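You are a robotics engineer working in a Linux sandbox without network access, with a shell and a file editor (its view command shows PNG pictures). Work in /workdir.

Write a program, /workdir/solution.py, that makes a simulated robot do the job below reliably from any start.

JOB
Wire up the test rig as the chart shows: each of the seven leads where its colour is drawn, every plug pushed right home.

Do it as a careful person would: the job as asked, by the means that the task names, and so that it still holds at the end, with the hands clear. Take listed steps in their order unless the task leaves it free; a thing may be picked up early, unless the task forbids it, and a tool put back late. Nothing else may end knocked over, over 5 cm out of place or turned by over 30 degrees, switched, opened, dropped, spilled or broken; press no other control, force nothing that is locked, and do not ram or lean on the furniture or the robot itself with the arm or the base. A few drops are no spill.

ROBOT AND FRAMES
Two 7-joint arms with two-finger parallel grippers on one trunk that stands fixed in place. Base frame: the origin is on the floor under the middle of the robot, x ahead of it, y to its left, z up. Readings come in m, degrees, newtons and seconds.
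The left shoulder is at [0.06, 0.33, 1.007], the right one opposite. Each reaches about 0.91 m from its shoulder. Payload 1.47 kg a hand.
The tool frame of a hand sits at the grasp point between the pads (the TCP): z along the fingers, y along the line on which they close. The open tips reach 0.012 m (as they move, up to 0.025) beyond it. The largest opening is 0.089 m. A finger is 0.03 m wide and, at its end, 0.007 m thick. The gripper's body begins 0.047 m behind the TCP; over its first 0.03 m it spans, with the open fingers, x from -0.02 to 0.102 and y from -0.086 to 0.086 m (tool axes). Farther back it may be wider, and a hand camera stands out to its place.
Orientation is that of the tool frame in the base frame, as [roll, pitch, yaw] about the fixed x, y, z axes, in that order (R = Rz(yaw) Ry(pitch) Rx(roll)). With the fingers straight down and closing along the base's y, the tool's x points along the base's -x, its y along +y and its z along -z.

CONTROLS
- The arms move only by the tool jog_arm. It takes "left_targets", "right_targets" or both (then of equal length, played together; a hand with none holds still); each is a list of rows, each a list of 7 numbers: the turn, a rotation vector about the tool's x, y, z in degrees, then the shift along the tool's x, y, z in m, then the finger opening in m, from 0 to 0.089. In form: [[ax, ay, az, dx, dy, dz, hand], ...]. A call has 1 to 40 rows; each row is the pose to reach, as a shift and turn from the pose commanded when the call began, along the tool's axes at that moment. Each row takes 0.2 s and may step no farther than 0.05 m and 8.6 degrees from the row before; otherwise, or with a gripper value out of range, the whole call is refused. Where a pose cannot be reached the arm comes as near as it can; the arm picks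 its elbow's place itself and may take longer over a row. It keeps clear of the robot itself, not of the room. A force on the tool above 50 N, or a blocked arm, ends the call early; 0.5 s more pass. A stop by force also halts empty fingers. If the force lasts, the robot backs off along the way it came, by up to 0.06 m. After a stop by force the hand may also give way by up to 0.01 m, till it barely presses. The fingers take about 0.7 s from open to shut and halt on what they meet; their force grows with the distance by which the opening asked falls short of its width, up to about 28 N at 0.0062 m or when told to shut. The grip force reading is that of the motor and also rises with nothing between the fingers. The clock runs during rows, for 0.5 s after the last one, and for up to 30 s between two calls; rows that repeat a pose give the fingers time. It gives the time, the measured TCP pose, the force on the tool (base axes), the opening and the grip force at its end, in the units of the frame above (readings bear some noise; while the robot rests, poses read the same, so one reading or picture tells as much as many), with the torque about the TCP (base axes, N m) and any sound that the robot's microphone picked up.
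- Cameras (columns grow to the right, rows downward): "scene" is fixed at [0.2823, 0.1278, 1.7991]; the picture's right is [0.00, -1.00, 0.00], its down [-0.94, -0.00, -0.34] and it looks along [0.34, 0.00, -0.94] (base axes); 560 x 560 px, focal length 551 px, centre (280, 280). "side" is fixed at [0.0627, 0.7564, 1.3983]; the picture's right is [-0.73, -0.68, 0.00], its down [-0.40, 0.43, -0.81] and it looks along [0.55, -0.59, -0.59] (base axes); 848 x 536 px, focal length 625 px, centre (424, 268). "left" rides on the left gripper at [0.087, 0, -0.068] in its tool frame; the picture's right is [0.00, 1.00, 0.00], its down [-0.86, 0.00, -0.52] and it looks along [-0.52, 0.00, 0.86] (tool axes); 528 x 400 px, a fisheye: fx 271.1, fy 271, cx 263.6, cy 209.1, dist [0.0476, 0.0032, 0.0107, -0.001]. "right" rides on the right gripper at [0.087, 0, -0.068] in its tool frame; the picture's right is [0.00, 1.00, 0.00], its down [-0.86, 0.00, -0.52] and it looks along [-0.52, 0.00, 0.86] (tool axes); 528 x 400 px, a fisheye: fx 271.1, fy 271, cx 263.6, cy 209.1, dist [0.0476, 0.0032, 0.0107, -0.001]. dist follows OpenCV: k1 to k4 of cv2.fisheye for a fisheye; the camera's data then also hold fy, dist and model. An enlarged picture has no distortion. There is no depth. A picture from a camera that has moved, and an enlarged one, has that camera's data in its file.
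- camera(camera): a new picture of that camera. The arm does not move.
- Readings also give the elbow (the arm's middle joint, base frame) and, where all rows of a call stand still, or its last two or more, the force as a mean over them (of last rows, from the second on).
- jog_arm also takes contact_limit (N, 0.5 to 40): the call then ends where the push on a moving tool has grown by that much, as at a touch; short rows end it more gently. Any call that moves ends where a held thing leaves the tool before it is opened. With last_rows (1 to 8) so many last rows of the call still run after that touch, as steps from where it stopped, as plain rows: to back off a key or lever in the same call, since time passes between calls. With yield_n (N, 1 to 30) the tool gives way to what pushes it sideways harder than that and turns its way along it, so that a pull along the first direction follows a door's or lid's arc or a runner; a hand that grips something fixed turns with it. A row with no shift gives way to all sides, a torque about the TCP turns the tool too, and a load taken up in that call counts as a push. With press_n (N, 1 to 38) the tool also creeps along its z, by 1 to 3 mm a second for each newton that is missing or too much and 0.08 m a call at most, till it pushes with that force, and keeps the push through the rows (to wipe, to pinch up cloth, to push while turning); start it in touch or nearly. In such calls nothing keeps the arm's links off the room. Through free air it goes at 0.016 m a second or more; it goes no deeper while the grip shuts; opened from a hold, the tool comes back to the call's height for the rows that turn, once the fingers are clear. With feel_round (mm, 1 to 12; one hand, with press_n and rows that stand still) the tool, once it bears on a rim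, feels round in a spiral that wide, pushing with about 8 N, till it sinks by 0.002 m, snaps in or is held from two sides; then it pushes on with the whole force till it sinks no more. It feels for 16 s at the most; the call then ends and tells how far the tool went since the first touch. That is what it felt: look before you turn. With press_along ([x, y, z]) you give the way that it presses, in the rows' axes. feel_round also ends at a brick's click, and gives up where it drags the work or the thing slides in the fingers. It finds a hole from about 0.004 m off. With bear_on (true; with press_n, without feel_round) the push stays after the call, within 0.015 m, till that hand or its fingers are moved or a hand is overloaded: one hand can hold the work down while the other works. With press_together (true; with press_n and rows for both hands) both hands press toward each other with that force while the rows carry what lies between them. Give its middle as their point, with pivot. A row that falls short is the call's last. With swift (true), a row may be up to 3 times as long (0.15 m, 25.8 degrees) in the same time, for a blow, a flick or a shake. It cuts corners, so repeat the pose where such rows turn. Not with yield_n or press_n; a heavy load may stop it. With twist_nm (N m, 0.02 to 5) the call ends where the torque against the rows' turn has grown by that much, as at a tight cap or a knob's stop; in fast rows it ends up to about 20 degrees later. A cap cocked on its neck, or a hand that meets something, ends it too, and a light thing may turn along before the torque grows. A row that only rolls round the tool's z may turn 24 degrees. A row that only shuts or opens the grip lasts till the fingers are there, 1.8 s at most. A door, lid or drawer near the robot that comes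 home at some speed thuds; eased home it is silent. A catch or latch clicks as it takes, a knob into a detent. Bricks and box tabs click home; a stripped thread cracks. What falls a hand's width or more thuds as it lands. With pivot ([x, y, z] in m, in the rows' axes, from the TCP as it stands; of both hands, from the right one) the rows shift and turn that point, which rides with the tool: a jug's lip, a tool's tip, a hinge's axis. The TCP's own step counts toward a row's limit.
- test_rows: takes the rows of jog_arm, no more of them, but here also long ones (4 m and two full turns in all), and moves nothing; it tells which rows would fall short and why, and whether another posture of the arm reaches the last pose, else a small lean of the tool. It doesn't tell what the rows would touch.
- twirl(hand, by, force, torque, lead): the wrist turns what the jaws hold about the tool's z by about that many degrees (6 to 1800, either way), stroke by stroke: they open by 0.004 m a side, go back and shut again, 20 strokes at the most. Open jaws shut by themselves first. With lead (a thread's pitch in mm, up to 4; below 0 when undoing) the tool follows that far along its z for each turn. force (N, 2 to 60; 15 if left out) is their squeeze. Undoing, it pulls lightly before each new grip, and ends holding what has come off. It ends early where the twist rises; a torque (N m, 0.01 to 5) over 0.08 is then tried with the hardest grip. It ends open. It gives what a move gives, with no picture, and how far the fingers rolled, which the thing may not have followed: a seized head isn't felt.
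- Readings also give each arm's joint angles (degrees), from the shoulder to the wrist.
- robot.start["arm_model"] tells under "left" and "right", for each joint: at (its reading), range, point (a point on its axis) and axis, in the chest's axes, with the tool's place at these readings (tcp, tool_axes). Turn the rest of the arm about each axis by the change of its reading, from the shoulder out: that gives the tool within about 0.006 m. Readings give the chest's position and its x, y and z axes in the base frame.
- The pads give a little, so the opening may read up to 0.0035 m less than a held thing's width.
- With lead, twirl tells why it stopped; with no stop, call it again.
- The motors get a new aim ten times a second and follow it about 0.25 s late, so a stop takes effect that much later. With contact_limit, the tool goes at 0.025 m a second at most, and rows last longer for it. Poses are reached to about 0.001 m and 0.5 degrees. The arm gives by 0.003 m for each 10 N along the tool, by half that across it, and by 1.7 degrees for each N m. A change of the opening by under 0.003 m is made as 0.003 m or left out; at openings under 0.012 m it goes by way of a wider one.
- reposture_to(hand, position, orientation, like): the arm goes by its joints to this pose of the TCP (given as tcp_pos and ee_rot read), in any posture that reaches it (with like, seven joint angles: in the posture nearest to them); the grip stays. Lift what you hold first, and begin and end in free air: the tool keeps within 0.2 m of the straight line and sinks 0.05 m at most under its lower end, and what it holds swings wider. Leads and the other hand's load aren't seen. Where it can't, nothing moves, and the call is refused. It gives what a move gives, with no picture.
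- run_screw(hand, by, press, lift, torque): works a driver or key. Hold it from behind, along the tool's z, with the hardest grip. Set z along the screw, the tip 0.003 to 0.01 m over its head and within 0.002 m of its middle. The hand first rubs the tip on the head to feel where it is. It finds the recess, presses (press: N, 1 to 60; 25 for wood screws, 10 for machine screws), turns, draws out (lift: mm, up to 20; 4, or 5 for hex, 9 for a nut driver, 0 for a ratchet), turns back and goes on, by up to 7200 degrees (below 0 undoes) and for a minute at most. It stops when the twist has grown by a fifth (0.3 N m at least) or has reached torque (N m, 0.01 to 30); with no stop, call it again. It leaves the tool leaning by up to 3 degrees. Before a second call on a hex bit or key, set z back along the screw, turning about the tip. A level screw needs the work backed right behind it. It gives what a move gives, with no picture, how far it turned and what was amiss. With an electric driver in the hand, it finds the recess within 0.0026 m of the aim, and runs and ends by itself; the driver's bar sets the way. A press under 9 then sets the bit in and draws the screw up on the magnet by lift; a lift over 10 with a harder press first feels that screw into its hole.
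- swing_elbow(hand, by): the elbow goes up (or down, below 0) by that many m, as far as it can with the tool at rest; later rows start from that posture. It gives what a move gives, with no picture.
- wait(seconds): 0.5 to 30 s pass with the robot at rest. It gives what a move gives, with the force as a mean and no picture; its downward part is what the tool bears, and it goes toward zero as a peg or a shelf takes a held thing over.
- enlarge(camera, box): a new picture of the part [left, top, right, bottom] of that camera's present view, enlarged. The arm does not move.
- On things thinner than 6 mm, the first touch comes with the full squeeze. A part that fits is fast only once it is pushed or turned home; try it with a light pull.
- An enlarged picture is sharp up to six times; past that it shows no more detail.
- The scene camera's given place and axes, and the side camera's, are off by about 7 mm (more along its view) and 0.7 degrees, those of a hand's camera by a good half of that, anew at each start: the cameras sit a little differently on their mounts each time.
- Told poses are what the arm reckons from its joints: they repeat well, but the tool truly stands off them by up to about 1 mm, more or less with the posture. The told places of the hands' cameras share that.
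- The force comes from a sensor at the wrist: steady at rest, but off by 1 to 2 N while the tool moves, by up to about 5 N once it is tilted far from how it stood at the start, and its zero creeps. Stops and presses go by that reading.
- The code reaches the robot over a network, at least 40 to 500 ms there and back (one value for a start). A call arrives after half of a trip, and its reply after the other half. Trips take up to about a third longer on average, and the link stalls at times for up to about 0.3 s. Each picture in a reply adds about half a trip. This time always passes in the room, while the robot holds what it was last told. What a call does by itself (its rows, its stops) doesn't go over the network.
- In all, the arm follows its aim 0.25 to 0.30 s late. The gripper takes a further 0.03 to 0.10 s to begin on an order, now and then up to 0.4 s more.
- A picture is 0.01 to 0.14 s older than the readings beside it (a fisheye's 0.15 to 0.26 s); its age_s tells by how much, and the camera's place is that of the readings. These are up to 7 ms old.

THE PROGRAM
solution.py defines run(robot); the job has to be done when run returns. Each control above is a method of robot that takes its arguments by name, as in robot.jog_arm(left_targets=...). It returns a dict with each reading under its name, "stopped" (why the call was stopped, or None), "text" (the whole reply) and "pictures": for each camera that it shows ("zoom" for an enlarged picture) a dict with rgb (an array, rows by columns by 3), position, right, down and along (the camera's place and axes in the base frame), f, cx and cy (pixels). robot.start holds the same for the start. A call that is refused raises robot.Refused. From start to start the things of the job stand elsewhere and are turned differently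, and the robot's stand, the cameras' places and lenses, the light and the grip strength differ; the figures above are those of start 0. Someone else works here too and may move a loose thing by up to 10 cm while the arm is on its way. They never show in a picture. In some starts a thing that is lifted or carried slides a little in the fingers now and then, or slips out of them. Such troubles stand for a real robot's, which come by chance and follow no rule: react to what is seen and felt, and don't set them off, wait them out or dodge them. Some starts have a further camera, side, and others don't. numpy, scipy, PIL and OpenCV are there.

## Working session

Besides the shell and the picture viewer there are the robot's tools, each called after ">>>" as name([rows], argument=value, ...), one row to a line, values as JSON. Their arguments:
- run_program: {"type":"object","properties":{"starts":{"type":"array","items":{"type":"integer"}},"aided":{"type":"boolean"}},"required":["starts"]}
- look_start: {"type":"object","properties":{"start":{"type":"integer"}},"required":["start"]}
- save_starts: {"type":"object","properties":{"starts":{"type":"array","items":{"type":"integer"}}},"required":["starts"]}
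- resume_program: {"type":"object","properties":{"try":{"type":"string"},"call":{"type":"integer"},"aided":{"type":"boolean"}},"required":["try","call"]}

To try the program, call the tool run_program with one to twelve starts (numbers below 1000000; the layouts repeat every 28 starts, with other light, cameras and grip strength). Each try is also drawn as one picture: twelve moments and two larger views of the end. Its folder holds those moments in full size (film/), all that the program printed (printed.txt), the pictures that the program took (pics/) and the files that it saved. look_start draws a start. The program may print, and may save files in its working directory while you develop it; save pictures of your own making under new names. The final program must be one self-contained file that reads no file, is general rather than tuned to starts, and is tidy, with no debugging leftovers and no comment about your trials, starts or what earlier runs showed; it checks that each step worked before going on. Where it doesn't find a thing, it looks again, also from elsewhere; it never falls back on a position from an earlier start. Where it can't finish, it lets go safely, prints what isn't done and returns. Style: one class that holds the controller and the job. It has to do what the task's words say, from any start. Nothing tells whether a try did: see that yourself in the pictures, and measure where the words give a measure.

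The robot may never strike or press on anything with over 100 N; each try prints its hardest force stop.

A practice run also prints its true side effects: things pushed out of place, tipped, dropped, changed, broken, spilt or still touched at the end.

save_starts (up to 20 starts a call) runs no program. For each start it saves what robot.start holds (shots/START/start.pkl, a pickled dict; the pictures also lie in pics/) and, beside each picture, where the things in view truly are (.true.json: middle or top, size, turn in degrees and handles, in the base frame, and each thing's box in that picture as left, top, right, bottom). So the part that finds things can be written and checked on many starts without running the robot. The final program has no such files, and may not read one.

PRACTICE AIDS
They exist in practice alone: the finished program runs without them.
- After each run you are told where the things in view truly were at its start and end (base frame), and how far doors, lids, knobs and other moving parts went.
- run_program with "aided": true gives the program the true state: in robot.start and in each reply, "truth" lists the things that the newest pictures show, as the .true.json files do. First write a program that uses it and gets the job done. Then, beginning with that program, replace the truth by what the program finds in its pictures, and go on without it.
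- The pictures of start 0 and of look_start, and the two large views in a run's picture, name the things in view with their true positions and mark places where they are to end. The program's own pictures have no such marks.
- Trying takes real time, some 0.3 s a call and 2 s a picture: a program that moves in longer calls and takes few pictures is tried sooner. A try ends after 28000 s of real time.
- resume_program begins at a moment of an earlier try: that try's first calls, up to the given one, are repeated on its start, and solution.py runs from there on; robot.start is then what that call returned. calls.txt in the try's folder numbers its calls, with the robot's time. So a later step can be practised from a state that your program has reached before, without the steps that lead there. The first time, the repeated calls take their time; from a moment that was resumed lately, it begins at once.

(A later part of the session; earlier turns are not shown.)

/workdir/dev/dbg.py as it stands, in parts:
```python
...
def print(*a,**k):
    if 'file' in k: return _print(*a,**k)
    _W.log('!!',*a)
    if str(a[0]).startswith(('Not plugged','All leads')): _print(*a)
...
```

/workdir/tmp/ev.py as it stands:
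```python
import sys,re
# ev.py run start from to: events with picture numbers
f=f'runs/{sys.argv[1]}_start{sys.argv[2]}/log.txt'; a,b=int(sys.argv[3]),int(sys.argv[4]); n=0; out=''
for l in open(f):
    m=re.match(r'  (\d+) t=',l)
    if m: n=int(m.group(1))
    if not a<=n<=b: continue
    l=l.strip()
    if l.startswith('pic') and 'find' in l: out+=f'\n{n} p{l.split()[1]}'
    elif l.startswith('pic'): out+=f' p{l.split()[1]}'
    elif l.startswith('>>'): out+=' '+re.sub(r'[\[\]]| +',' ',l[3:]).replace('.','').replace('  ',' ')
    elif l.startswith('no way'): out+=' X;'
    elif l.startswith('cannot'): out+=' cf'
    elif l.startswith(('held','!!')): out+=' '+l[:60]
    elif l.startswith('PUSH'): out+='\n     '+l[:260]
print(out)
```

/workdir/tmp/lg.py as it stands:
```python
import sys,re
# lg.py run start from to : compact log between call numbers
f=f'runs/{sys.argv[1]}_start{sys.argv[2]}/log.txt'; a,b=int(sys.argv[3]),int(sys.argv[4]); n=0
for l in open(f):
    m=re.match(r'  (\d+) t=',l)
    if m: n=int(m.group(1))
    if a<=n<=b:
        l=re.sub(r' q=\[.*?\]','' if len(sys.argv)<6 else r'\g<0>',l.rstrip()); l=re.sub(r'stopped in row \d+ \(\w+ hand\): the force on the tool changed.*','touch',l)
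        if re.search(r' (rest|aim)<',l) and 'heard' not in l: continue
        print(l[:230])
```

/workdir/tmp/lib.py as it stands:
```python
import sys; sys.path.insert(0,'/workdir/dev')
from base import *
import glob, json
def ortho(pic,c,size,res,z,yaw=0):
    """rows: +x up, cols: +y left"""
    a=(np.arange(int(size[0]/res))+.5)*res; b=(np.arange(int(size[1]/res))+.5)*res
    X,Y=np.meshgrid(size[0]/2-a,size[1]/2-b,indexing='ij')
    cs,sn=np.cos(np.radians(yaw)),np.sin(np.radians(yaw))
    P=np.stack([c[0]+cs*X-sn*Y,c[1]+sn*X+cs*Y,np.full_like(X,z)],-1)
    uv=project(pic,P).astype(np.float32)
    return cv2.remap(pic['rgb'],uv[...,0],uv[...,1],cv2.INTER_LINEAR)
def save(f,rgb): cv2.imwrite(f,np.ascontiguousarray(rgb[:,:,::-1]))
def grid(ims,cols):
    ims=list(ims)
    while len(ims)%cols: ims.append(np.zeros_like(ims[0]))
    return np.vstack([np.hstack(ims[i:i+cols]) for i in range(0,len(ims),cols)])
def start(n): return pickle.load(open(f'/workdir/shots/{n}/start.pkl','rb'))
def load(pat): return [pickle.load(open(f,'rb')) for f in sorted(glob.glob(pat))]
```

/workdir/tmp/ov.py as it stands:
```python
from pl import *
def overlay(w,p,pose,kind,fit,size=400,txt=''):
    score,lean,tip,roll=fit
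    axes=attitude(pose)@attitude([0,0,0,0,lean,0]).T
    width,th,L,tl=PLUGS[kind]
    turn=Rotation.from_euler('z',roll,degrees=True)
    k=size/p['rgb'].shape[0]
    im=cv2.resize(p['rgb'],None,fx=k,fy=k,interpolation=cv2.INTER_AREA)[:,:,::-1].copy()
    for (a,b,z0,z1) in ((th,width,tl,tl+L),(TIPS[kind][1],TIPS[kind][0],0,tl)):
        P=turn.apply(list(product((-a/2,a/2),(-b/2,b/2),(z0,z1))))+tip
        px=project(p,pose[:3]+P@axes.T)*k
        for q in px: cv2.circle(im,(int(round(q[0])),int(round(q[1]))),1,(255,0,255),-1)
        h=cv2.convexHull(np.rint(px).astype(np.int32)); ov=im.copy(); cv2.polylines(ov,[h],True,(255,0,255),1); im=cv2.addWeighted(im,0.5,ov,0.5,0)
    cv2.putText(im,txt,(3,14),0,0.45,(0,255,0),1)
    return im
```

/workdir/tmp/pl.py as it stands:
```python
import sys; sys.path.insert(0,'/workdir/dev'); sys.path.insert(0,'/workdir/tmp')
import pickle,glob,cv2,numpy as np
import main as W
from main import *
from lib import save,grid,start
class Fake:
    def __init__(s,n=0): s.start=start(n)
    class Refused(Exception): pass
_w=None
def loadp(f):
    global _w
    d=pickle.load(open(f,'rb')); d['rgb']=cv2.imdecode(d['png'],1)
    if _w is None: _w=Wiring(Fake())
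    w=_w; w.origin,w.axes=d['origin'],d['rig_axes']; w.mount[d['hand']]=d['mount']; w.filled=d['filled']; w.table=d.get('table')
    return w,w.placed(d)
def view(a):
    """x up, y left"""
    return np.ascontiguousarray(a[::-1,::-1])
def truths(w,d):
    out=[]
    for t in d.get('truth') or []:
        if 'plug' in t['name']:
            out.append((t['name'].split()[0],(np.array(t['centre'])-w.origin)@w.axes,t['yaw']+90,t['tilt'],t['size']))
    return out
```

```bash
cd /workdir && python tmp/ev.py 048 78 379 720 | cut -c1-200; python tmp/ev.py 048 64 698 970 | cut -c1-300; cat tmp/pv.py; cat tmp/g4.py
```

```text
 cf
385 p46 p47 take A  -60 -286 0 56 p48 held 18 lean 74/68 tip -8.5 -37.1 roll 0
     PUSH hub 2 L74 FAIL (-1.5,-0.5)4.0:9 (-1.9,-0.7)4.0:9 (-0.5,-0.6)4.1:9 (-1.8,-1.5)4.2:9 (-2.1,0.2)3.9:9 (-0.9,-1.1)4.1:9 (-1.3,0.2)4.2:9 (-2.7,-1.3)4.1:9 (-2.7,0.3)4.1:10 (-0.0,-1.1)4.4:9 4.4:14 
     PUSH hub 2 L68 FAIL (-1.1,-0.8)2.6:10 (-1.5,-0.9)2.6:10 (0.1,-0.8)2.5:10 (-1.3,-1.7)2.7:10 (-1.2,0.2)2.7:10 (-0.5,-1.9)2.7:9 (0.0,0.1)2.8:9 (-2.5,-1.8)2.6:9 (-2.4,0.1)2.9:9 (0.6,-1.9)2.8:10 (0.3,
     PUSH hub 2 L70 FAIL (-1.3,-0.3)3.0:11 (-1.9,-0.5)3.4:10 (-0.2,-0.9)3.2:10 (-1.4,-1.6)3.3:10 (-1.6,0.6)3.2:10 (-0.7,-1.3)3.2:10 (-1.1,0.3)3.2:10 (-2.8,-0.9)3.1:10 (-2.8,0.3)3.3:10 (0.5,-1.0)3.1:10
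502 p51 p52 take A  -53 -275 0 52 X; shift A  -53 -275 0 52
519 p53 p54 take A  -28 -384 0 64 p55 held 15 lean 76/75 tip -8.2 -36.0 roll 0
     PUSH hub 2 L76 FAIL (-1.6,-0.3)1.5:11 (-2.2,0.1)1.8:11 (0.0,-0.3)1.6:10 (-1.2,-0.9)1.9:11 (-1.5,0.8)1.8:10 (-0.2,-0.8)1.8:10 (-0.9,0.5)1.6:10 (-2.8,-0.9)1.6:11 (-2.2,0.9)1.5:10 (0.6,-0.9)1.6:10 (
     PUSH hub 2 L76 FAIL (-1.5,-0.3)2.0:11 (-2.2,-1.2)2.0:11 (0.1,-1.1)2.0:10 (-1.3,-1.9)2.0:10 (-1.8,-0.3)2.1:10 (-0.7,-1.5)1.9:10 (-1.0,-0.1)1.9:10 (-3.0,-1.5)1.9:10 (-2.5,-0.5)2.0:10 (0.1,-1.8)2.0:
     PUSH hub 2 L76 FAIL (-1.3,-0.8)0.6:10 (-1.5,-0.5)0.5:10 (-0.2,-0.5)0.6:10 (-1.3,-1.2)0.1:10 (-1.7,0.4)0.4:10 (-0.2,-1.2)0.4:10 (-0.7,0.5)0.5:10 (-2.3,-1.0)0.5:10 (-2.6,0.6)0.6:11 (0.5,-1.0)0.7:10
636 p58 p59 take A  -14 -360 0 64 p60 held 6 lean 72/60 tip -10.5 -36.0 roll 0 !! green to hub 2: the plug is not held well
656 p61 p62 p63 p64 shift C on edge  16 -237 10 264 X; nudge C on edge  16 -237 10 264
676 p65 p66 take A  -11 -324 0 156 X; shift A  -11 -324 0 156
693 p67 p68 take A  -9 -360 0 160 p69 held 19 lean 66/68 tip -11.5 -37.3 roll 90
     PUSH hub 2 L66 OK (-1.2,-1.8)3.6:6 5.0:10 6.0:13 (-1.0,-2.3)9.5:11* 9.5:16 | miss [-0.7 -1.8]

701 p77 p78 take barrel  -7 322 0 292 X; take barrel -30 315 0 296 X; shift barrel  -7 322 0 292
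718 p79 p80 take barrel -15 287 0 288 p81 held 30 lean 60/60 tip -6.2 -35.5 roll 0
     PUSH supply 12V L60 FAIL (-0.7,-0.6)0.4:4 1.7:8 2.3:9 2.9:12 3.2:14 3.9:17 (-1.8,-0.2)4.8:20 | 0.1:4 0.1:8 0.4:11 0.8:14 1.0:16 (2.2,-0.8)2.7:18* | miss [0. 0.] p82 held 30 lean 62/60 tip -8.0 -40.5 roll 0
     PUSH supply 12V L62 FAIL (-0.7,-0.4)1.0:5 2.5:7 2.9:9 3.3:12 4.0:15 5.7:16 (-2.0,-0.1)6.1:19 (-1.7,-0.2)7.8:21* | miss [0. 0.] p83 held 27 lean 70/60 tip -8.7 -44.0 roll 0
     PUSH supply 12V L70 FAIL (-1.3,-1.2)1.7:6 2.6:7 3.4:10 4.0:13 5.6:13 6.5:17 (-2.1,-1.0)6.4:21 | 7.0:6 7.0:8 6.9:12 7.2:15 (2.5,0.4)7.0:19 (2.3,0.4)7.2:24 | miss [0. 0.] !! grey to supply 12V: the plug did not go in
818 p84 p85 take barrel  43 114 0 96 p86 held 30 lean 72/68 tip -3.7 -39.3 roll 0
     PUSH supply 12V L72 FAIL (-0.5,-0.5)0.5:4 1.5:6 2.7:8 3.2:12 3.5:14 (-1.1,-0.6)3.9:18 (-1.3,-0.5)4.2:21 | 3.9:5 3.9:8 4.2:10 5.0:14 5.3:16 7.1:17 (5.7,-0.3)7.4:20 | miss [0. 0.] p87 held 26 lean 62/60 tip -10.0 -38.5 roll 0
     PUSH supply 12V L62 FAIL (-0.8,-0.5)0.8:5 1.7:8 2.7:9 3.5:11 4.0:14 5.5:16 (-1.4,-0.2)6.9:17* | miss [0. 0.] p88 held 27 lean 62/60 tip -11.0 -42.2 roll 0
     PUSH supply 12V L62 FAIL (-0.9,-0.7)1.1:5 2.1:7 3.3:10 3.7:12 3.9:15 5.3:17 (-2.1,-1.0)5.7:21 | 6.1:4 5.8:8 5.8:11 5.9:15 (0.4,-0.2)6.0:18 (0.2,-0.2)6.2:22 | miss [0. 0.] !! grey to supply 12V: the plug did not go in cf
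919 p89 p90 shift barrel  98 146 0 208
936 p91 p92 take barrel  3 212 0 240 p93 held 29 lean 78/75 tip -2.0 -40.2 roll 0
     PUSH supply 12V L74 FAIL (-0.8,-0.8)2.2:6 3.1:9 3.9:12 4.2:14 (-1.4,-0.8)4.7:20 | miss [0. 0.]
import sys
from pl import *
# pv.py run start:pic ... : raw pictures side by side
ims=[]
for a in sys.argv[2:]:
    s,k=a.split(':'); f=glob.glob(f'runs/{sys.argv[1]}_start{s}/p{int(k):03d}_*.pkl')[0]
    im=cv2.imdecode(pickle.load(open(f,'rb'))['png'],1)[:,:,::-1]; im=cv2.resize(im,None,fx=400/im.shape[0],fy=400/im.shape[0],interpolation=cv2.INTER_AREA).copy()
    cv2.putText(im,a,(3,16),0,0.6,(0,0,255),2); ims.append(im)
rows=[[]]
for im in ims:
    if sum(i.shape[1] for i in rows[-1])+im.shape[1]>1860: rows.append([])
    rows[-1].append(im)
rows=[np.hstack(r) for r in rows]; W_=max(r.shape[1] for r in rows)
cv2.imwrite('tmp/m.png',np.vstack([np.pad(r,((0,0),(0,W_-r.shape[1]),(0,0))) for r in rows]))
import sys
from ov import *
from multiprocessing import Pool
def one(f):
    w,p=loadp(f); pose,gap,kind,rolls,expected,reach=pickle.load(open(f[:-3]+"arg","rb"))
    fit=w.fit_held(p,pose,gap,p["job"][0],kind,rolls,expected,reach)
    sc,lean,tip,roll=fit
    txt=f"{f[14:-10].replace('/p',':')} s{sc*1e3:.0f} l{lean:.0f}/{expected:.0f} {tip[2]*1e3:.1f}/{reach*1e3:.0f}"
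    return overlay(w,p,pose,kind,fit,360,txt)
if __name__=='__main__':
    fs=[glob.glob(f'runs/{sys.argv[1]}_start{a.split(":")[0]}/p{int(a.split(":")[1]):03d}_gauge.pkl')[0] for a in sys.argv[2:]]
    with Pool(4) as P: ims=P.map(one,fs)
    while len(ims)%5: ims.append(ims[0]*0)
    cv2.imwrite('/workdir/tmp/m.png',np.vstack([np.hstack(ims[i:i+5]) for i in range(0,len(ims),5)]))
```

```bash
cd /workdir && python tmp/pv.py 048 78:46 78:47 78:48 78:51 78:52 78:54 78:55 78:59 78:60 78:66 78:68 78:69
```

```text
(no output)
```

View /workdir/tmp/m.png

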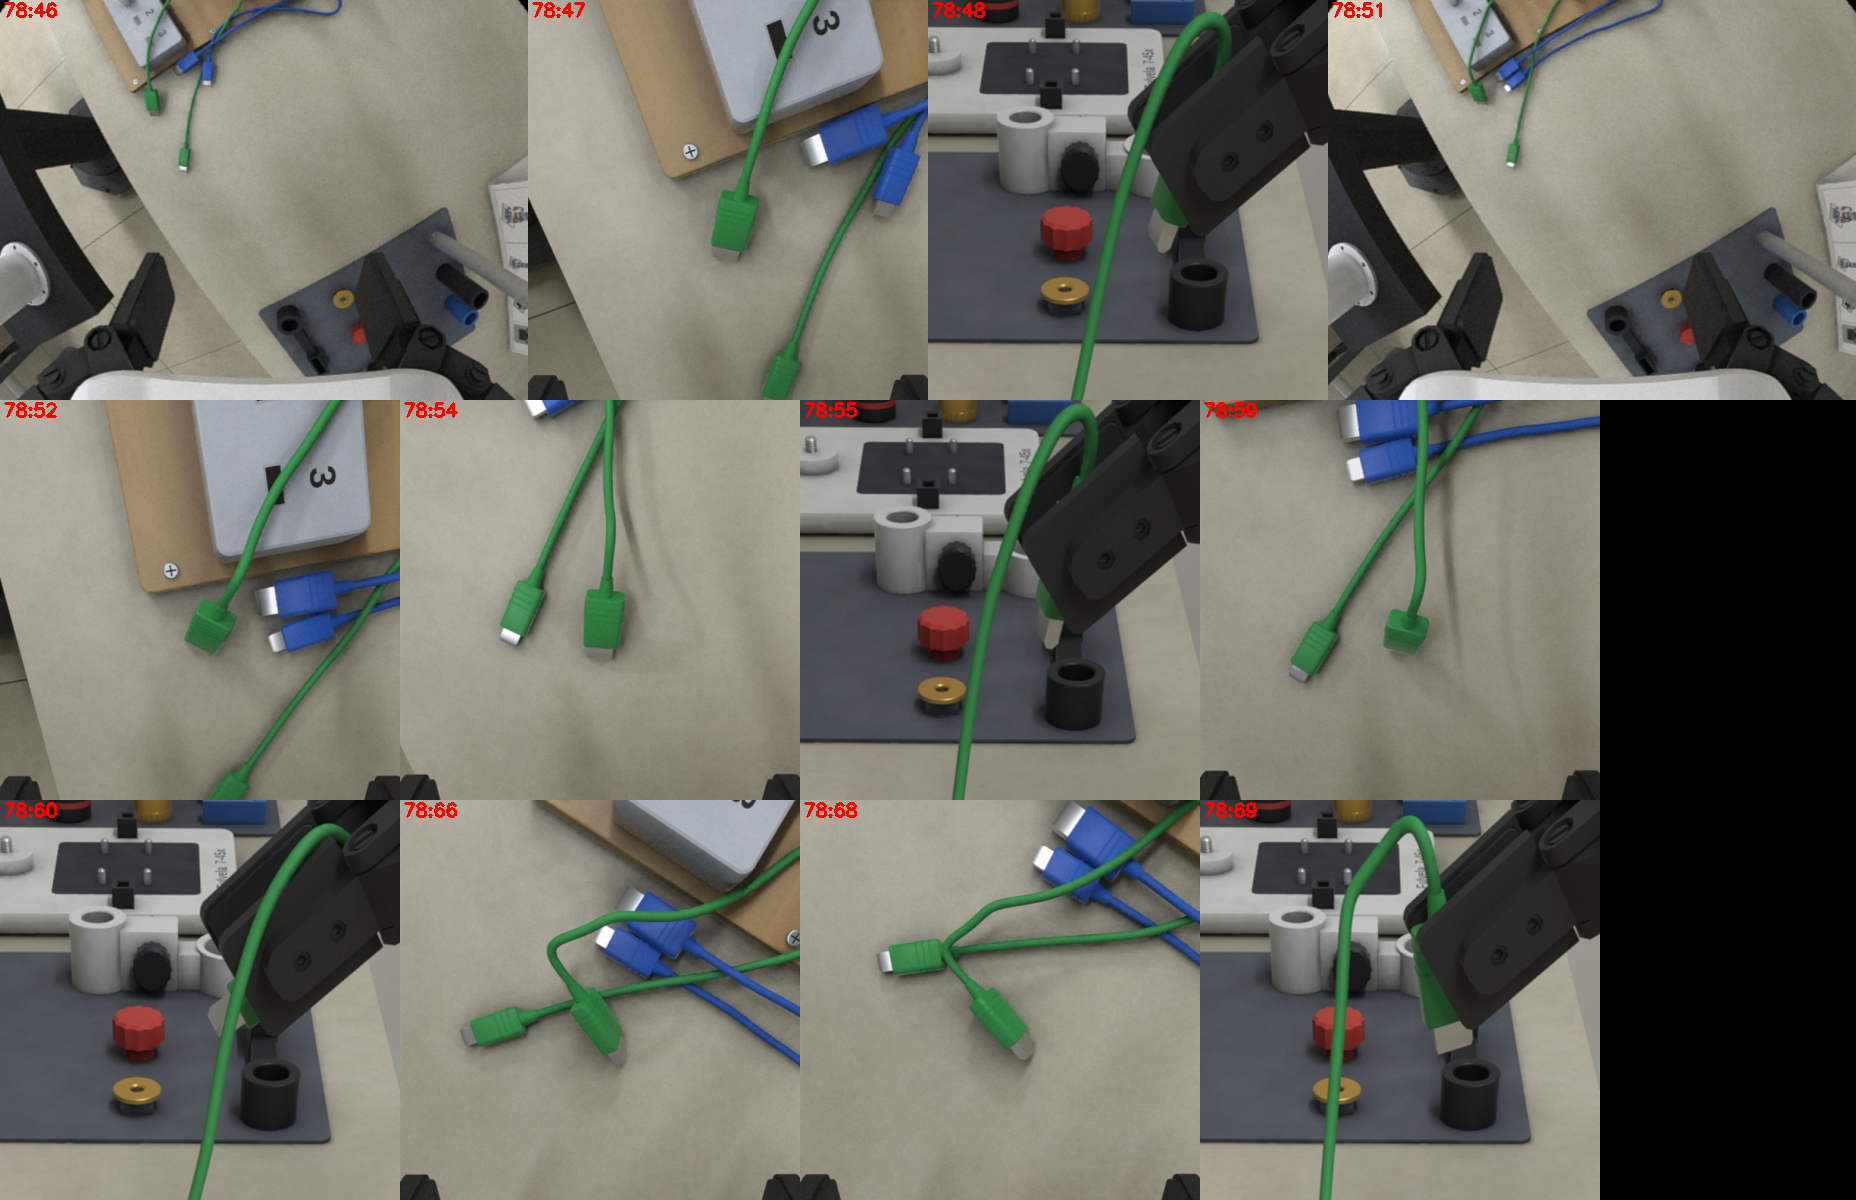

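```bash
cd /workdir && python tmp/g4.py 048 78:48 78:49 78:50 78:55 78:56 78:57 64:81 64:82 64:83 64:86 64:87 64:88 64:93 78:69 78:60; ls runs/048_start64/film runs/048_start64/pics | head -30
```

```text
runs/048_start64/film:
00_0s.png
01_50s.png
02_97s.png
03_157s.png
04_244s.png
05_378s.png
06_524s.png
07_684s.png
08_846s.png
09_1045s.png
10_1288s.png
11_1586s.png

runs/048_start64/pics:
000_left.json
000_left.png
000_right.json
000_right.png
000_scene.json
000_scene.png
000_side.json
000_side.png
006_zoom.json
006_zoom.png
010_zoom.json
010_zoom.png
013_zoom.json
013_zoom.png
016_zoom.json
```

View /workdir/tmp/m.png

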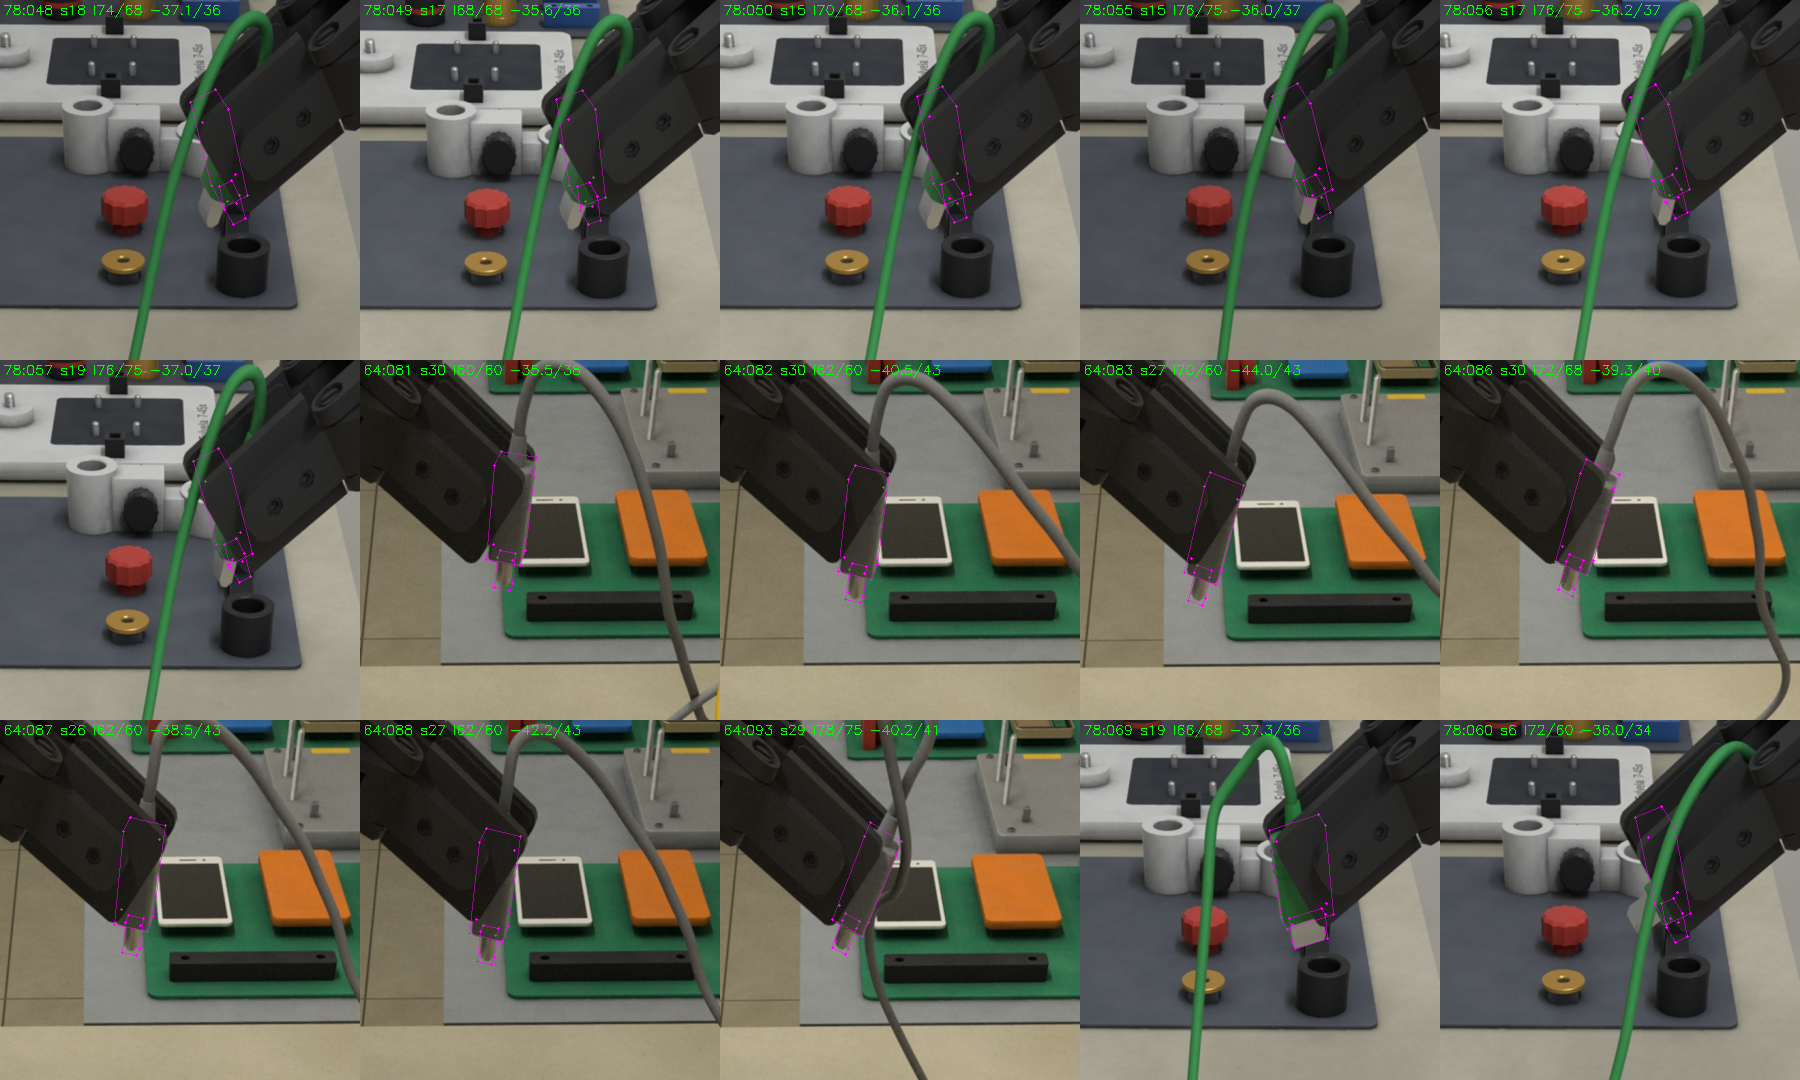

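View /workdir/runs/048_start64/film.png

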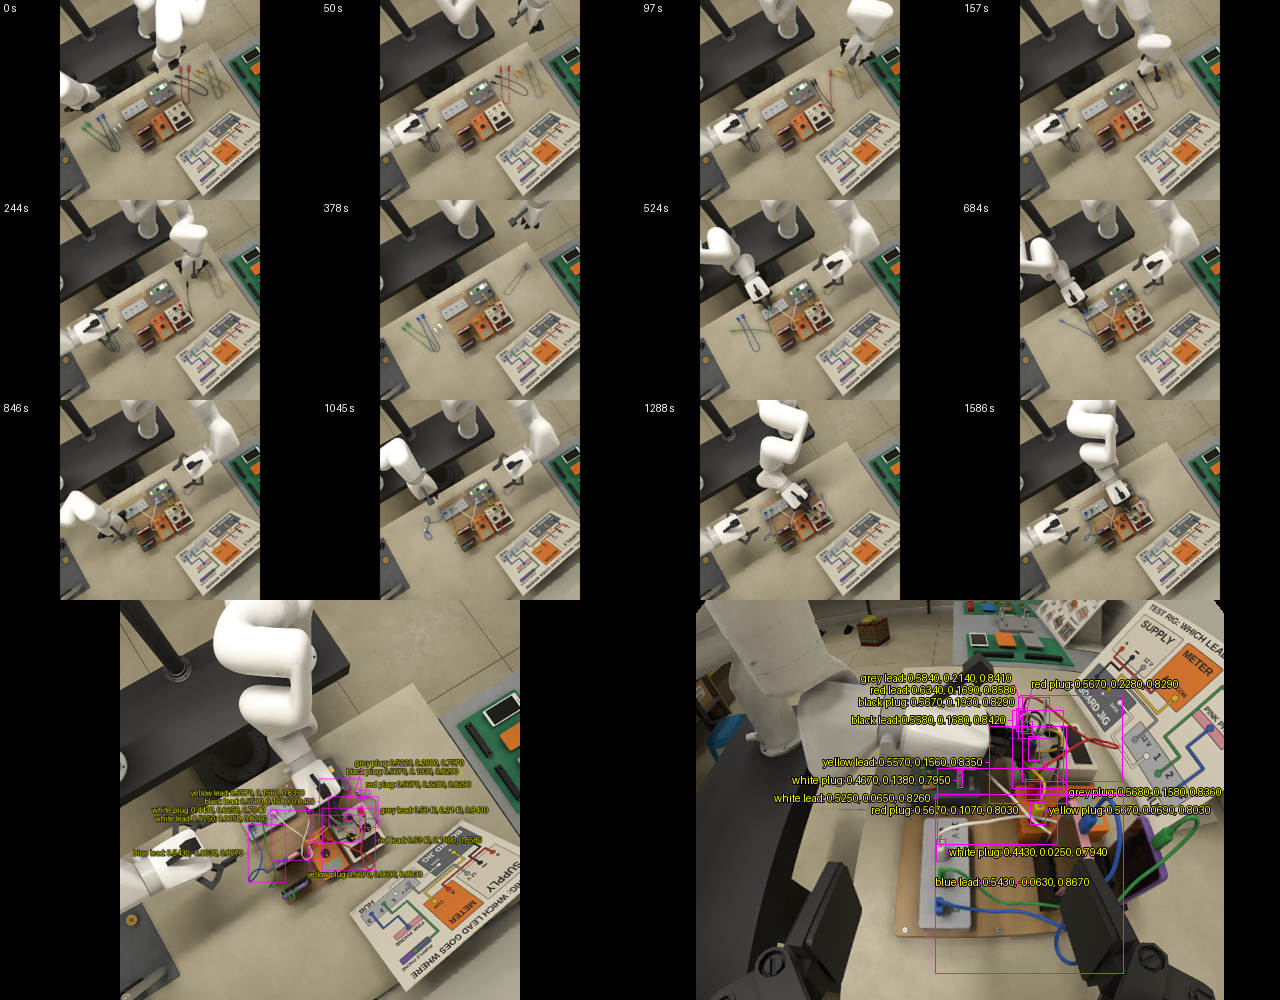

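```bash
cd /workdir && cat tmp/ov.py; cat tmp/pl.py; cat tmp/g1.py; python tmp/pv.py 048 64:77 64:79 64:84 64:89 64:90 64:91
```

```text
from pl import *
def overlay(w,p,pose,kind,fit,size=400,txt=''):
    score,lean,tip,roll=fit
    axes=attitude(pose)@attitude([0,0,0,0,lean,0]).T
    width,th,L,tl=PLUGS[kind]
    turn=Rotation.from_euler('z',roll,degrees=True)
    k=size/p['rgb'].shape[0]
    im=cv2.resize(p['rgb'],None,fx=k,fy=k,interpolation=cv2.INTER_AREA)[:,:,::-1].copy()
    for (a,b,z0,z1) in ((th,width,tl,tl+L),(TIPS[kind][1],TIPS[kind][0],0,tl)):
        P=turn.apply(list(product((-a/2,a/2),(-b/2,b/2),(z0,z1))))+tip
        px=project(p,pose[:3]+P@axes.T)*k
        for q in px: cv2.circle(im,(int(round(q[0])),int(round(q[1]))),1,(255,0,255),-1)
        h=cv2.convexHull(np.rint(px).astype(np.int32)); ov=im.copy(); cv2.polylines(ov,[h],True,(255,0,255),1); im=cv2.addWeighted(im,0.5,ov,0.5,0)
    cv2.putText(im,txt,(3,14),0,0.45,(0,255,0),1)
    return im
import sys; sys.path.insert(0,'/workdir/dev'); sys.path.insert(0,'/workdir/tmp')
import pickle,glob,cv2,numpy as np
import main as W
from main import *
from lib import save,grid,start
class Fake:
    def __init__(s,n=0): s.start=start(n)
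    class Refused(Exception): pass
_w=None
def loadp(f):
    global _w
    d=pickle.load(open(f,'rb')); d['rgb']=cv2.imdecode(d['png'],1)
    if _w is None: _w=Wiring(Fake())
    w=_w; w.origin,w.axes=d['origin'],d['rig_axes']; w.mount[d['hand']]=d['mount']; w.filled=d['filled']; w.table=d.get('table')
    return w,w.placed(d)
def view(a):
    """x up, y left"""
    return np.ascontiguousarray(a[::-1,::-1])
def truths(w,d):
    out=[]
    for t in d.get('truth') or []:
        if 'plug' in t['name']:
            out.append((t['name'].split()[0],(np.array(t['centre'])-w.origin)@w.axes,t['yaw']+90,t['tilt'],t['size']))
    return out
import sys,time
from ov import *
from multiprocessing import Pool
def one(f):
    w,p=loadp(f); pose,gap,kind,rolls,expected,reach=pickle.load(open(f[:-3]+"arg","rb"))
    t=time.time(); fit=w.fit_held(p,pose,gap,p["job"][0],kind,rolls,expected,reach); t=time.time()-t
    tr=[x for x in truths(w,p) if np.linalg.norm(x[1]-pose[:3])<0.04]
    sc,lean,tip,roll=fit; axes=attitude(pose)@attitude([0,0,0,0,lean,0]).T
    c=pose[:3]+axes@(tip+[0,0,(PLUGS[kind][2]+PLUGS[kind][3])/2])
    txt=f"{f[9:-10].replace('start','')} {p['job'][0][:3]} {kind[0]} s{sc*1e3:.0f} l{lean:.0f}/{expected:.0f} tip {tip[0]*1e3:.1f} {tip[2]*1e3:.1f} r{roll:.0f}"
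    bad=False; e=None
    if tr:
        e=(c-tr[0][1])*1e3; txt+=f" | tilt {tr[0][3]} err {e[0]:.1f} {e[1]:.1f} {e[2]:.1f}"; dl=abs(abs(lean-pose[4])-tr[0][3]); bad=dl>5 or max(abs(e[[0,2]]))>3; e=[*e,dl]
    odd=not tr and (lean-expected>8 or lean-expected<-12)
    return txt+(' BAD' if bad else ' ODD' if odd else ''),overlay(w,p,pose,kind,fit,300,txt[:34]),bad or odd,t,e,(f,lean,tip)
if __name__=='__main__':
    fs=sorted(sum((glob.glob(a) for a in sys.argv[1:]),[]))
    with Pool(2) as P: R=P.map(one,fs)
    for r in R:
        if r[2]: print(r[0])
    print('bad',sum(r[2] for r in R),'of',len(R),'time',np.mean([r[3] for r in R]))
    E=np.array([r[4] for r in R if r[4] is not None]); print(np.round(np.percentile(E,[2,10,50,90,98],axis=0).T,1))
    pickle.dump([r[5] for r in R],open('/workdir/tmp/g1_last.pkl','wb'))
    ims=[r[1] for r in R if r[2]][:20]
    if ims:
        while len(ims)%5: ims.append(ims[0]*0)
        cv2.imwrite('/workdir/tmp/m.png',np.vstack([np.hstack(ims[i:i+5]) for i in range(0,len(ims),5)]))
```

View /workdir/tmp/m.png

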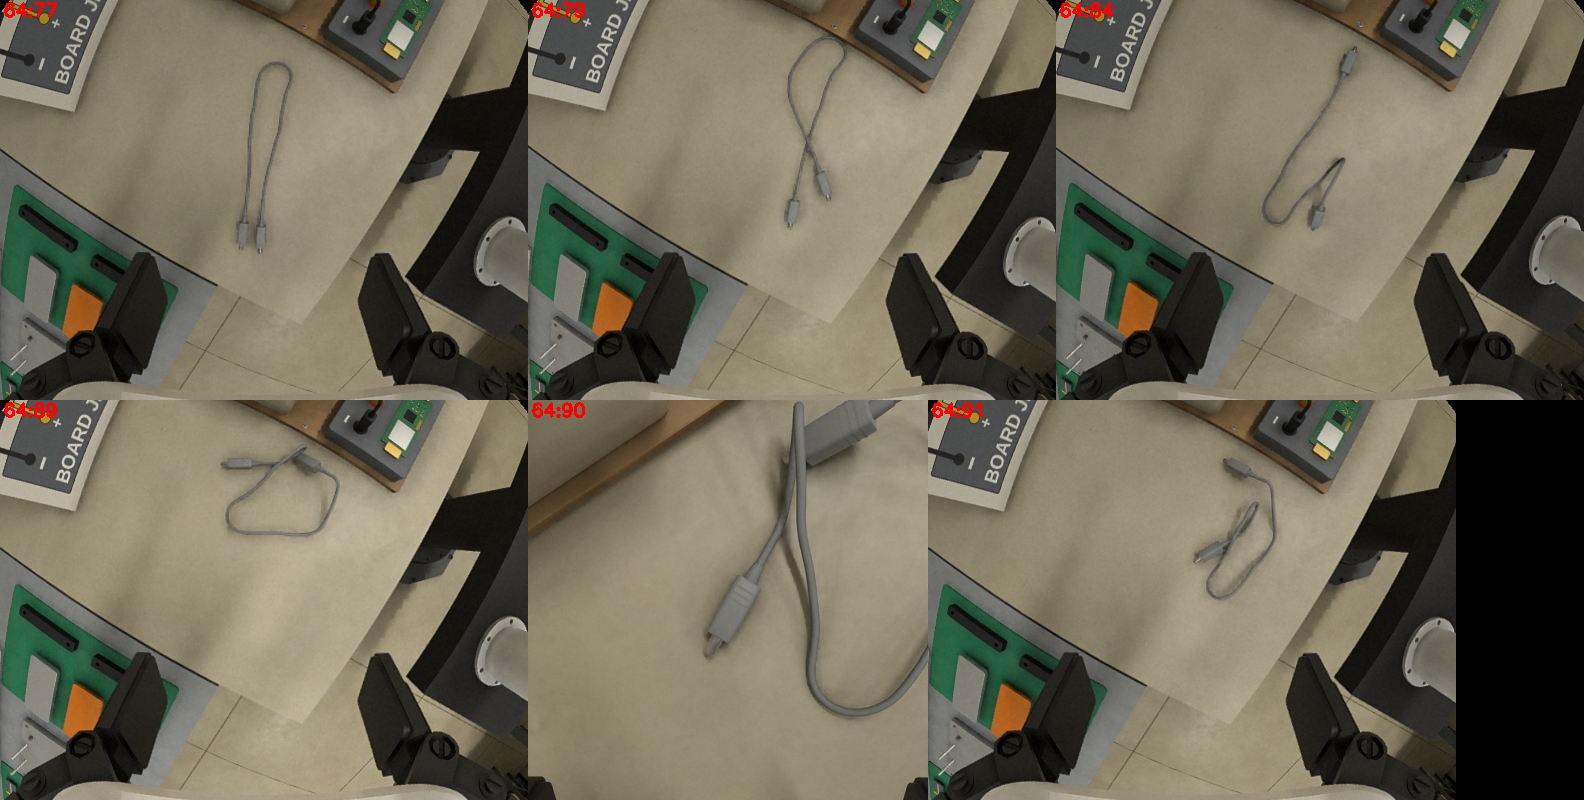

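```bash
cd /workdir && ls runs/048_start64; python - <<'EOF'
import cv2,numpy as np
ims=[cv2.imread(f'runs/048_start64/film/{n}.png') for n in ('05_378s','08_846s','09_1045s')]
print(ims[0].shape)
h,w=ims[0].shape[:2]
cv2.imwrite('tmp/m.png',np.hstack([cv2.resize(i[int(h*.38):int(h*.72),int(w*.38):int(w*.72)],(600,600),interpolation=cv2.INTER_CUBIC) for i in ims]))
EOF
python tmp/lg.py 048 64 735 812 | cut -c1-170
```

```text
calls.txt
film
film.png
lens.pkl
log.txt
p001_survey.pkl
p002_survey.pkl
p003_survey.pkl
p004_survey.pkl
p005_survey.pkl
p006_survey.pkl
p007_survey.pkl
p008_survey.pkl
p009_survey.pkl
p010_survey.pkl
p011_survey.pkl
p012_find_plugs.pkl
p013_look_closely.pkl
p014_gauge.arg
p014_gauge.pkl
p015_find_plugs.pkl
p016_look_closely.pkl
p017_gauge.arg
p017_gauge.pkl
p018_find_plugs.pkl
p019_look_closely.pkl
p020_find_plugs.pkl
p021_look_closely.pkl
p022_find_plugs.pkl
p023_look_closely.pkl
p024_gauge.arg
p024_gauge.pkl
p025_find_plugs.pkl
p026_look_closely.pkl
p027_gauge.arg
p027_gauge.pkl
p028_find_plugs.pkl
p029_look_closely.pkl
p030_gauge.arg
p030_gauge.pkl
p031_find_plugs.pkl
p032_look_closely.pkl
p033_gauge.arg
p033_gauge.pkl
p034_find_plugs.pkl
p035_look_closely.pkl
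p036_gauge.arg
p036_gauge.pkl
p037_find_plugs.pkl
p038_look_closely.pkl
p039_gauge.arg
p039_gauge.pkl
p040_find_plugs.pkl
p041_look_closely.pkl
p042_gauge.arg
p042_gauge.pkl
p043_find_plugs.pkl
p044_look_closely.pkl
p045_find_plugs.pkl
p046_look_closely.pkl
p047_gauge.arg
p047_gauge.pkl
p048_find_plugs.pkl
p049_look_closely.pkl
p050_find_plugs.pkl
p051_look_closely.pkl
p052_gauge.arg
p052_gauge.pkl
p053_find_plugs.pkl
p054_look_closely.pkl
p055_find_plugs.pkl
p056_look_closely.pkl
p057_gauge.arg
p057_gauge.pkl
p058_gauge.arg
p058_gauge.pkl
p059_find_plugs.pkl
p060_look_closely.pkl
p061_find_plugs.pkl
p062_look_closely.pkl
p063_find_plugs.pkl
p064_look_closely.pkl
p065_find_plugs.pkl
p066_look_closely.pkl
p067_find_plugs.pkl
p068_look_closely.pkl
p069_find_plugs.pkl
p070_look_closely.pkl
p071_find_plugs.pkl
p072_look_closely.pkl
p073_gauge.arg
p073_gauge.pkl
p074_find_plugs.pkl
p075_look_closely.pkl
p076_gauge.arg
p076_gauge.pkl
p077_find_plugs.pkl
p078_look_closely.pkl
p079_find_plugs.pkl
p080_look_closely.pkl
p081_gauge.arg
p081_gauge.pkl
p082_gauge.arg
p082_gauge.pkl
p083_gauge.arg
p083_gauge.pkl
p084_find_plugs.pkl
p085_look_closely.pkl
p086_gauge.arg
p086_gauge.pkl
p087_gauge.arg
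p087_gauge.pkl
p088_gauge.arg
p088_gauge.pkl
p089_find_plugs.pkl
p090_look_closely.pkl
p091_find_plugs.pkl
p092_look_closely.pkl
p093_gauge.arg
p093_gauge.pkl
pics
printed.txt
solution.py
state_0042.pkl
state_0070.pkl
state_0101.pkl
state_0119.pkl
state_0136.pkl
state_0166.pkl
state_0196.pkl
state_0226.pkl
state_0266.pkl
state_0292.pkl
state_0335.pkl
state_0363.pkl
state_0381.pkl
state_0409.pkl
state_0424.pkl
state_0451.pkl
state_0469.pkl
state_0539.pkl
state_0554.pkl
state_0568.pkl
state_0582.pkl
state_0596.pkl
state_0610.pkl
state_0624.pkl
state_0665.pkl
state_0698.pkl
state_0713.pkl
state_0813.pkl
state_0913.pkl
state_0931.pkl
(400, 640, 3)
  740 t=1223 ease_off<ease_off l [105.0 -24.2 101.7 | 0 62.0 -1] F=[0.1, -0.2, 1.3] gap=12.0 touch
  741 t=1229 fingers<push_in l [104.5 -24.4 101.8 | 0 62.1 -1] F=[-1.6, -0.5, 2.5] gap=15.9
  742 t=1230 push_in<push_in l [109.7 -24.8 106.8 | 0 59.7 -0] F=[-7.4, -0.4, 4.3] gap=15.9
  743 t=1231 fingers<push_in l [110.7 -24.9 106.1 | -0 59.6 0] F=[-5.1, -1.0, 2.3] gap=12.0
  750 t=1238 ease_off<ease_off l [109.5 -24.4 104.1 | 0 61.0 -1] F=[2.6, -1.1, 2.2] gap=12.0 touch
  PUSH supply 12V L60 FAIL (-0.7,-0.6)0.4:4 1.7:8 2.3:9 2.9:12 3.2:14 3.9:17 (-1.8,-0.2)4.8:20 | 0.1:4 0.1:8 0.4:11 0.8:14 1.0:16 (2.2,-0.8)2.7:18* | miss [0. 0.]
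  751 t=1240 pull_out<deliver l [107.5 -23.8 131.8 | -0 59.8 -0] F=[0.1, -0.1, -0.3] gap=12.0 heard: pop
  752 t=1242 gauge<deliver l [22.7 98.9 215.5 | -12 55.1 -0] F=[0.0, -0.3, 0.0] gap=12.0
  pic 82 gauge
  held 30 lean 62/60 tip -8.0 -40.5 roll 0
  754 t=1247 approach<push_in l [108.1 -25.9 141.1 | -15 61.8 0] F=[0.3, -0.3, 0.0] gap=12.0
  755 t=1248 sweep<push_in l [120.8 -26.9 120.2 | -15 62.1 0] F=[0.1, -0.4, 0.3] gap=12.0
  756 t=1250 touch_down<sweep l [119.8 -27.1 112.5 | -15 62.2 0] F=[0.3, -0.5, 0.7] gap=12.0 touch
  757 t=1251 sweep<push_in l [120.2 -26.0 120.0 | -15 62.1 0] F=[0.1, -0.3, -0.1] gap=12.0
  758 t=1253 sweep<push_in l [97.0 -27.3 120.5 | -15 61.7 0] F=[0.5, -0.4, 0.1] gap=12.0
  759 t=1255 touch_down<sweep l [96.3 -27.0 112.5 | -15 62.2 0] F=[0.6, -0.3, 0.5] gap=12.0 touch
  760 t=1256 sweep<push_in l [95.9 -25.8 119.6 | -15 62.0 -0] F=[0.6, -0.5, 0.0] gap=12.0
  761 t=1262 sweep<push_in l [116.4 -20.7 114.2 | -15 62.1 -0] F=[0.9, -2.5, -0.3] gap=12.0 touch
  762 t=1264 sweep<push_in l [108.6 -25.0 120.7 | -15 61.6 0] F=[0.1, -0.1, -0.1] gap=12.0
  763 t=1265 push_in<push_in l [108.4 -26.5 116.2 | -15 62.0 -0] F=[0.2, -0.2, -0.2] gap=12.0
  764 t=1267 peck<push_in l [107.8 -26.8 112.7 | -15 62.0 -0] F=[0.3, -0.2, 0.1] gap=12.0 touch
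  773 t=1276 ease_off<ease_off l [106.7 -26.4 103.7 | -15 64.2 -0] F=[0.5, -0.4, 1.4] gap=12.0 touch
  774 t=1277 fingers<push_in l [106.8 -26.3 103.5 | -15 64.3 -0] F=[0.7, -0.8, 2.0] gap=15.9
  775 t=1278 push_in<push_in l [111.9 -27.5 106.3 | -15 60.0 -0] F=[0.0, -0.2, 0.2] gap=15.9
  776 t=1280 fingers<push_in l [111.8 -27.6 106.5 | -15 60.0 0] F=[-0.1, -0.4, 0.4] gap=12.4
  PUSH supply 12V L62 FAIL (-0.7,-0.4)1.0:5 2.5:7 2.9:9 3.3:12 4.0:15 5.7:16 (-2.0,-0.1)6.1:19 (-1.7,-0.2)7.8:21* | miss [0. 0.]
  777 t=1282 pull_out<deliver l [112.2 -27.1 136.2 | -15 59.9 -0] F=[0.2, -0.1, -0.2] gap=12.0 heard: pop
  778 t=1284 gauge<deliver l [22.9 99.7 215.8 | -12 55.2 0] F=[0.2, -0.3, 0.0] gap=12.0
  pic 83 gauge
  held 27 lean 70/60 tip -8.7 -44.0 roll 0
  780 t=1288 approach<push_in l [109.1 -22.5 143.1 | 15 69.6 0] F=[0.1, 0.2, 0.0] gap=12.0
  781 t=1290 sweep<push_in l [121.2 -22.2 124.7 | 15 69.9 -0] F=[0.1, 0.0, -0.2] gap=12.0
  782 t=1292 touch_down<sweep l [121.0 -22.8 115.8 | 15 70.3 0] F=[0.1, 0.1, 0.5] gap=12.0 touch
  783 t=1293 sweep<push_in l [120.9 -22.6 123.2 | 15 70.2 0] F=[0.3, 0.1, -0.2] gap=12.0
  784 t=1294 sweep<push_in l [96.9 -22.1 124.4 | 15 69.5 0] F=[0.2, -0.1, -0.2] gap=12.0
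  785 t=1296 touch_down<sweep l [97.0 -22.3 115.9 | 15 70.3 0] F=[0.1, -0.4, 0.4] gap=12.0 touch
  786 t=1297 sweep<push_in l [96.8 -22.6 122.9 | 15 69.9 -0] F=[0.2, 0.1, -0.2] gap=12.0
  787 t=1306 sweep<push_in l [130.5 -22.3 117.0 | 15 70.2 0] F=[-0.2, -0.3, 0.3] gap=12.0
  788 t=1308 sweep<push_in l [109.6 -22.6 124.6 | 15 69.9 -0] F=[0.1, -0.2, -0.1] gap=12.0
  789 t=1309 push_in<push_in l [108.4 -21.7 120.3 | 15 70.2 0] F=[0.4, 0.0, 0.0] gap=12.0
  790 t=1311 peck<push_in l [108.5 -22.8 115.9 | 15 69.9 0] F=[0.1, 0.0, 0.0] gap=12.0 touch
  798 t=1319 ease_off<ease_off l [106.8 -22.6 108.7 | 15 71.7 -1] F=[0.2, -0.4, 1.8] gap=12.0 touch
  799 t=1324 fingers<push_in l [106.7 -22.7 107.6 | 15 71.8 -0] F=[0.2, -0.2, 0.2] gap=15.9
  800 t=1326 push_in<push_in l [112.8 -21.3 107.7 | 15 60.0 0] F=[0.1, 0.1, 0.0] gap=15.9
  801 t=1327 fingers<push_in l [112.8 -21.5 107.7 | 15 60.0 0] F=[0.0, -0.5, -0.2] gap=12.0
  808 t=1334 ease_off<ease_off l [111.3 -21.3 108.0 | 15 61.9 -1] F=[-0.7, -0.1, 1.4] gap=12.0 touch
  PUSH supply 12V L70 FAIL (-1.3,-1.2)1.7:6 2.6:7 3.4:10 4.0:13 5.6:13 6.5:17 (-2.1,-1.0)6.4:21 | 7.0:6 7.0:8 6.9:12 7.2:15 (2.5,0.4)7.0:19 (2.3,0.4)7.2:24 | miss [0. 0.]
  809 t=1336 pull_out<deliver l [111.6 -21.3 137.0 | 15 61.9 -1] F=[0.0, -0.1, -0.2] gap=12.0
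  810 t=1344 deliver<take l [-11.6 272.3 25.3 | -72 -29.8 0] F=[-0.4, 0.3, 0.7] gap=12.0
  811 t=1347 touch_down<deliver l [-10.8 274.2 0.6 | -72 -30.2 0] F=[-0.2, 0.4, 1.3] gap=12.0 touch
!! grey to supply 12V: the plug did not go in
  812 t=1348 fingers<let_go l [-10.8 274.1 0.7 | -72 -30.2 0] F=[-0.2, 0.1, 1.2] gap=20.0
```

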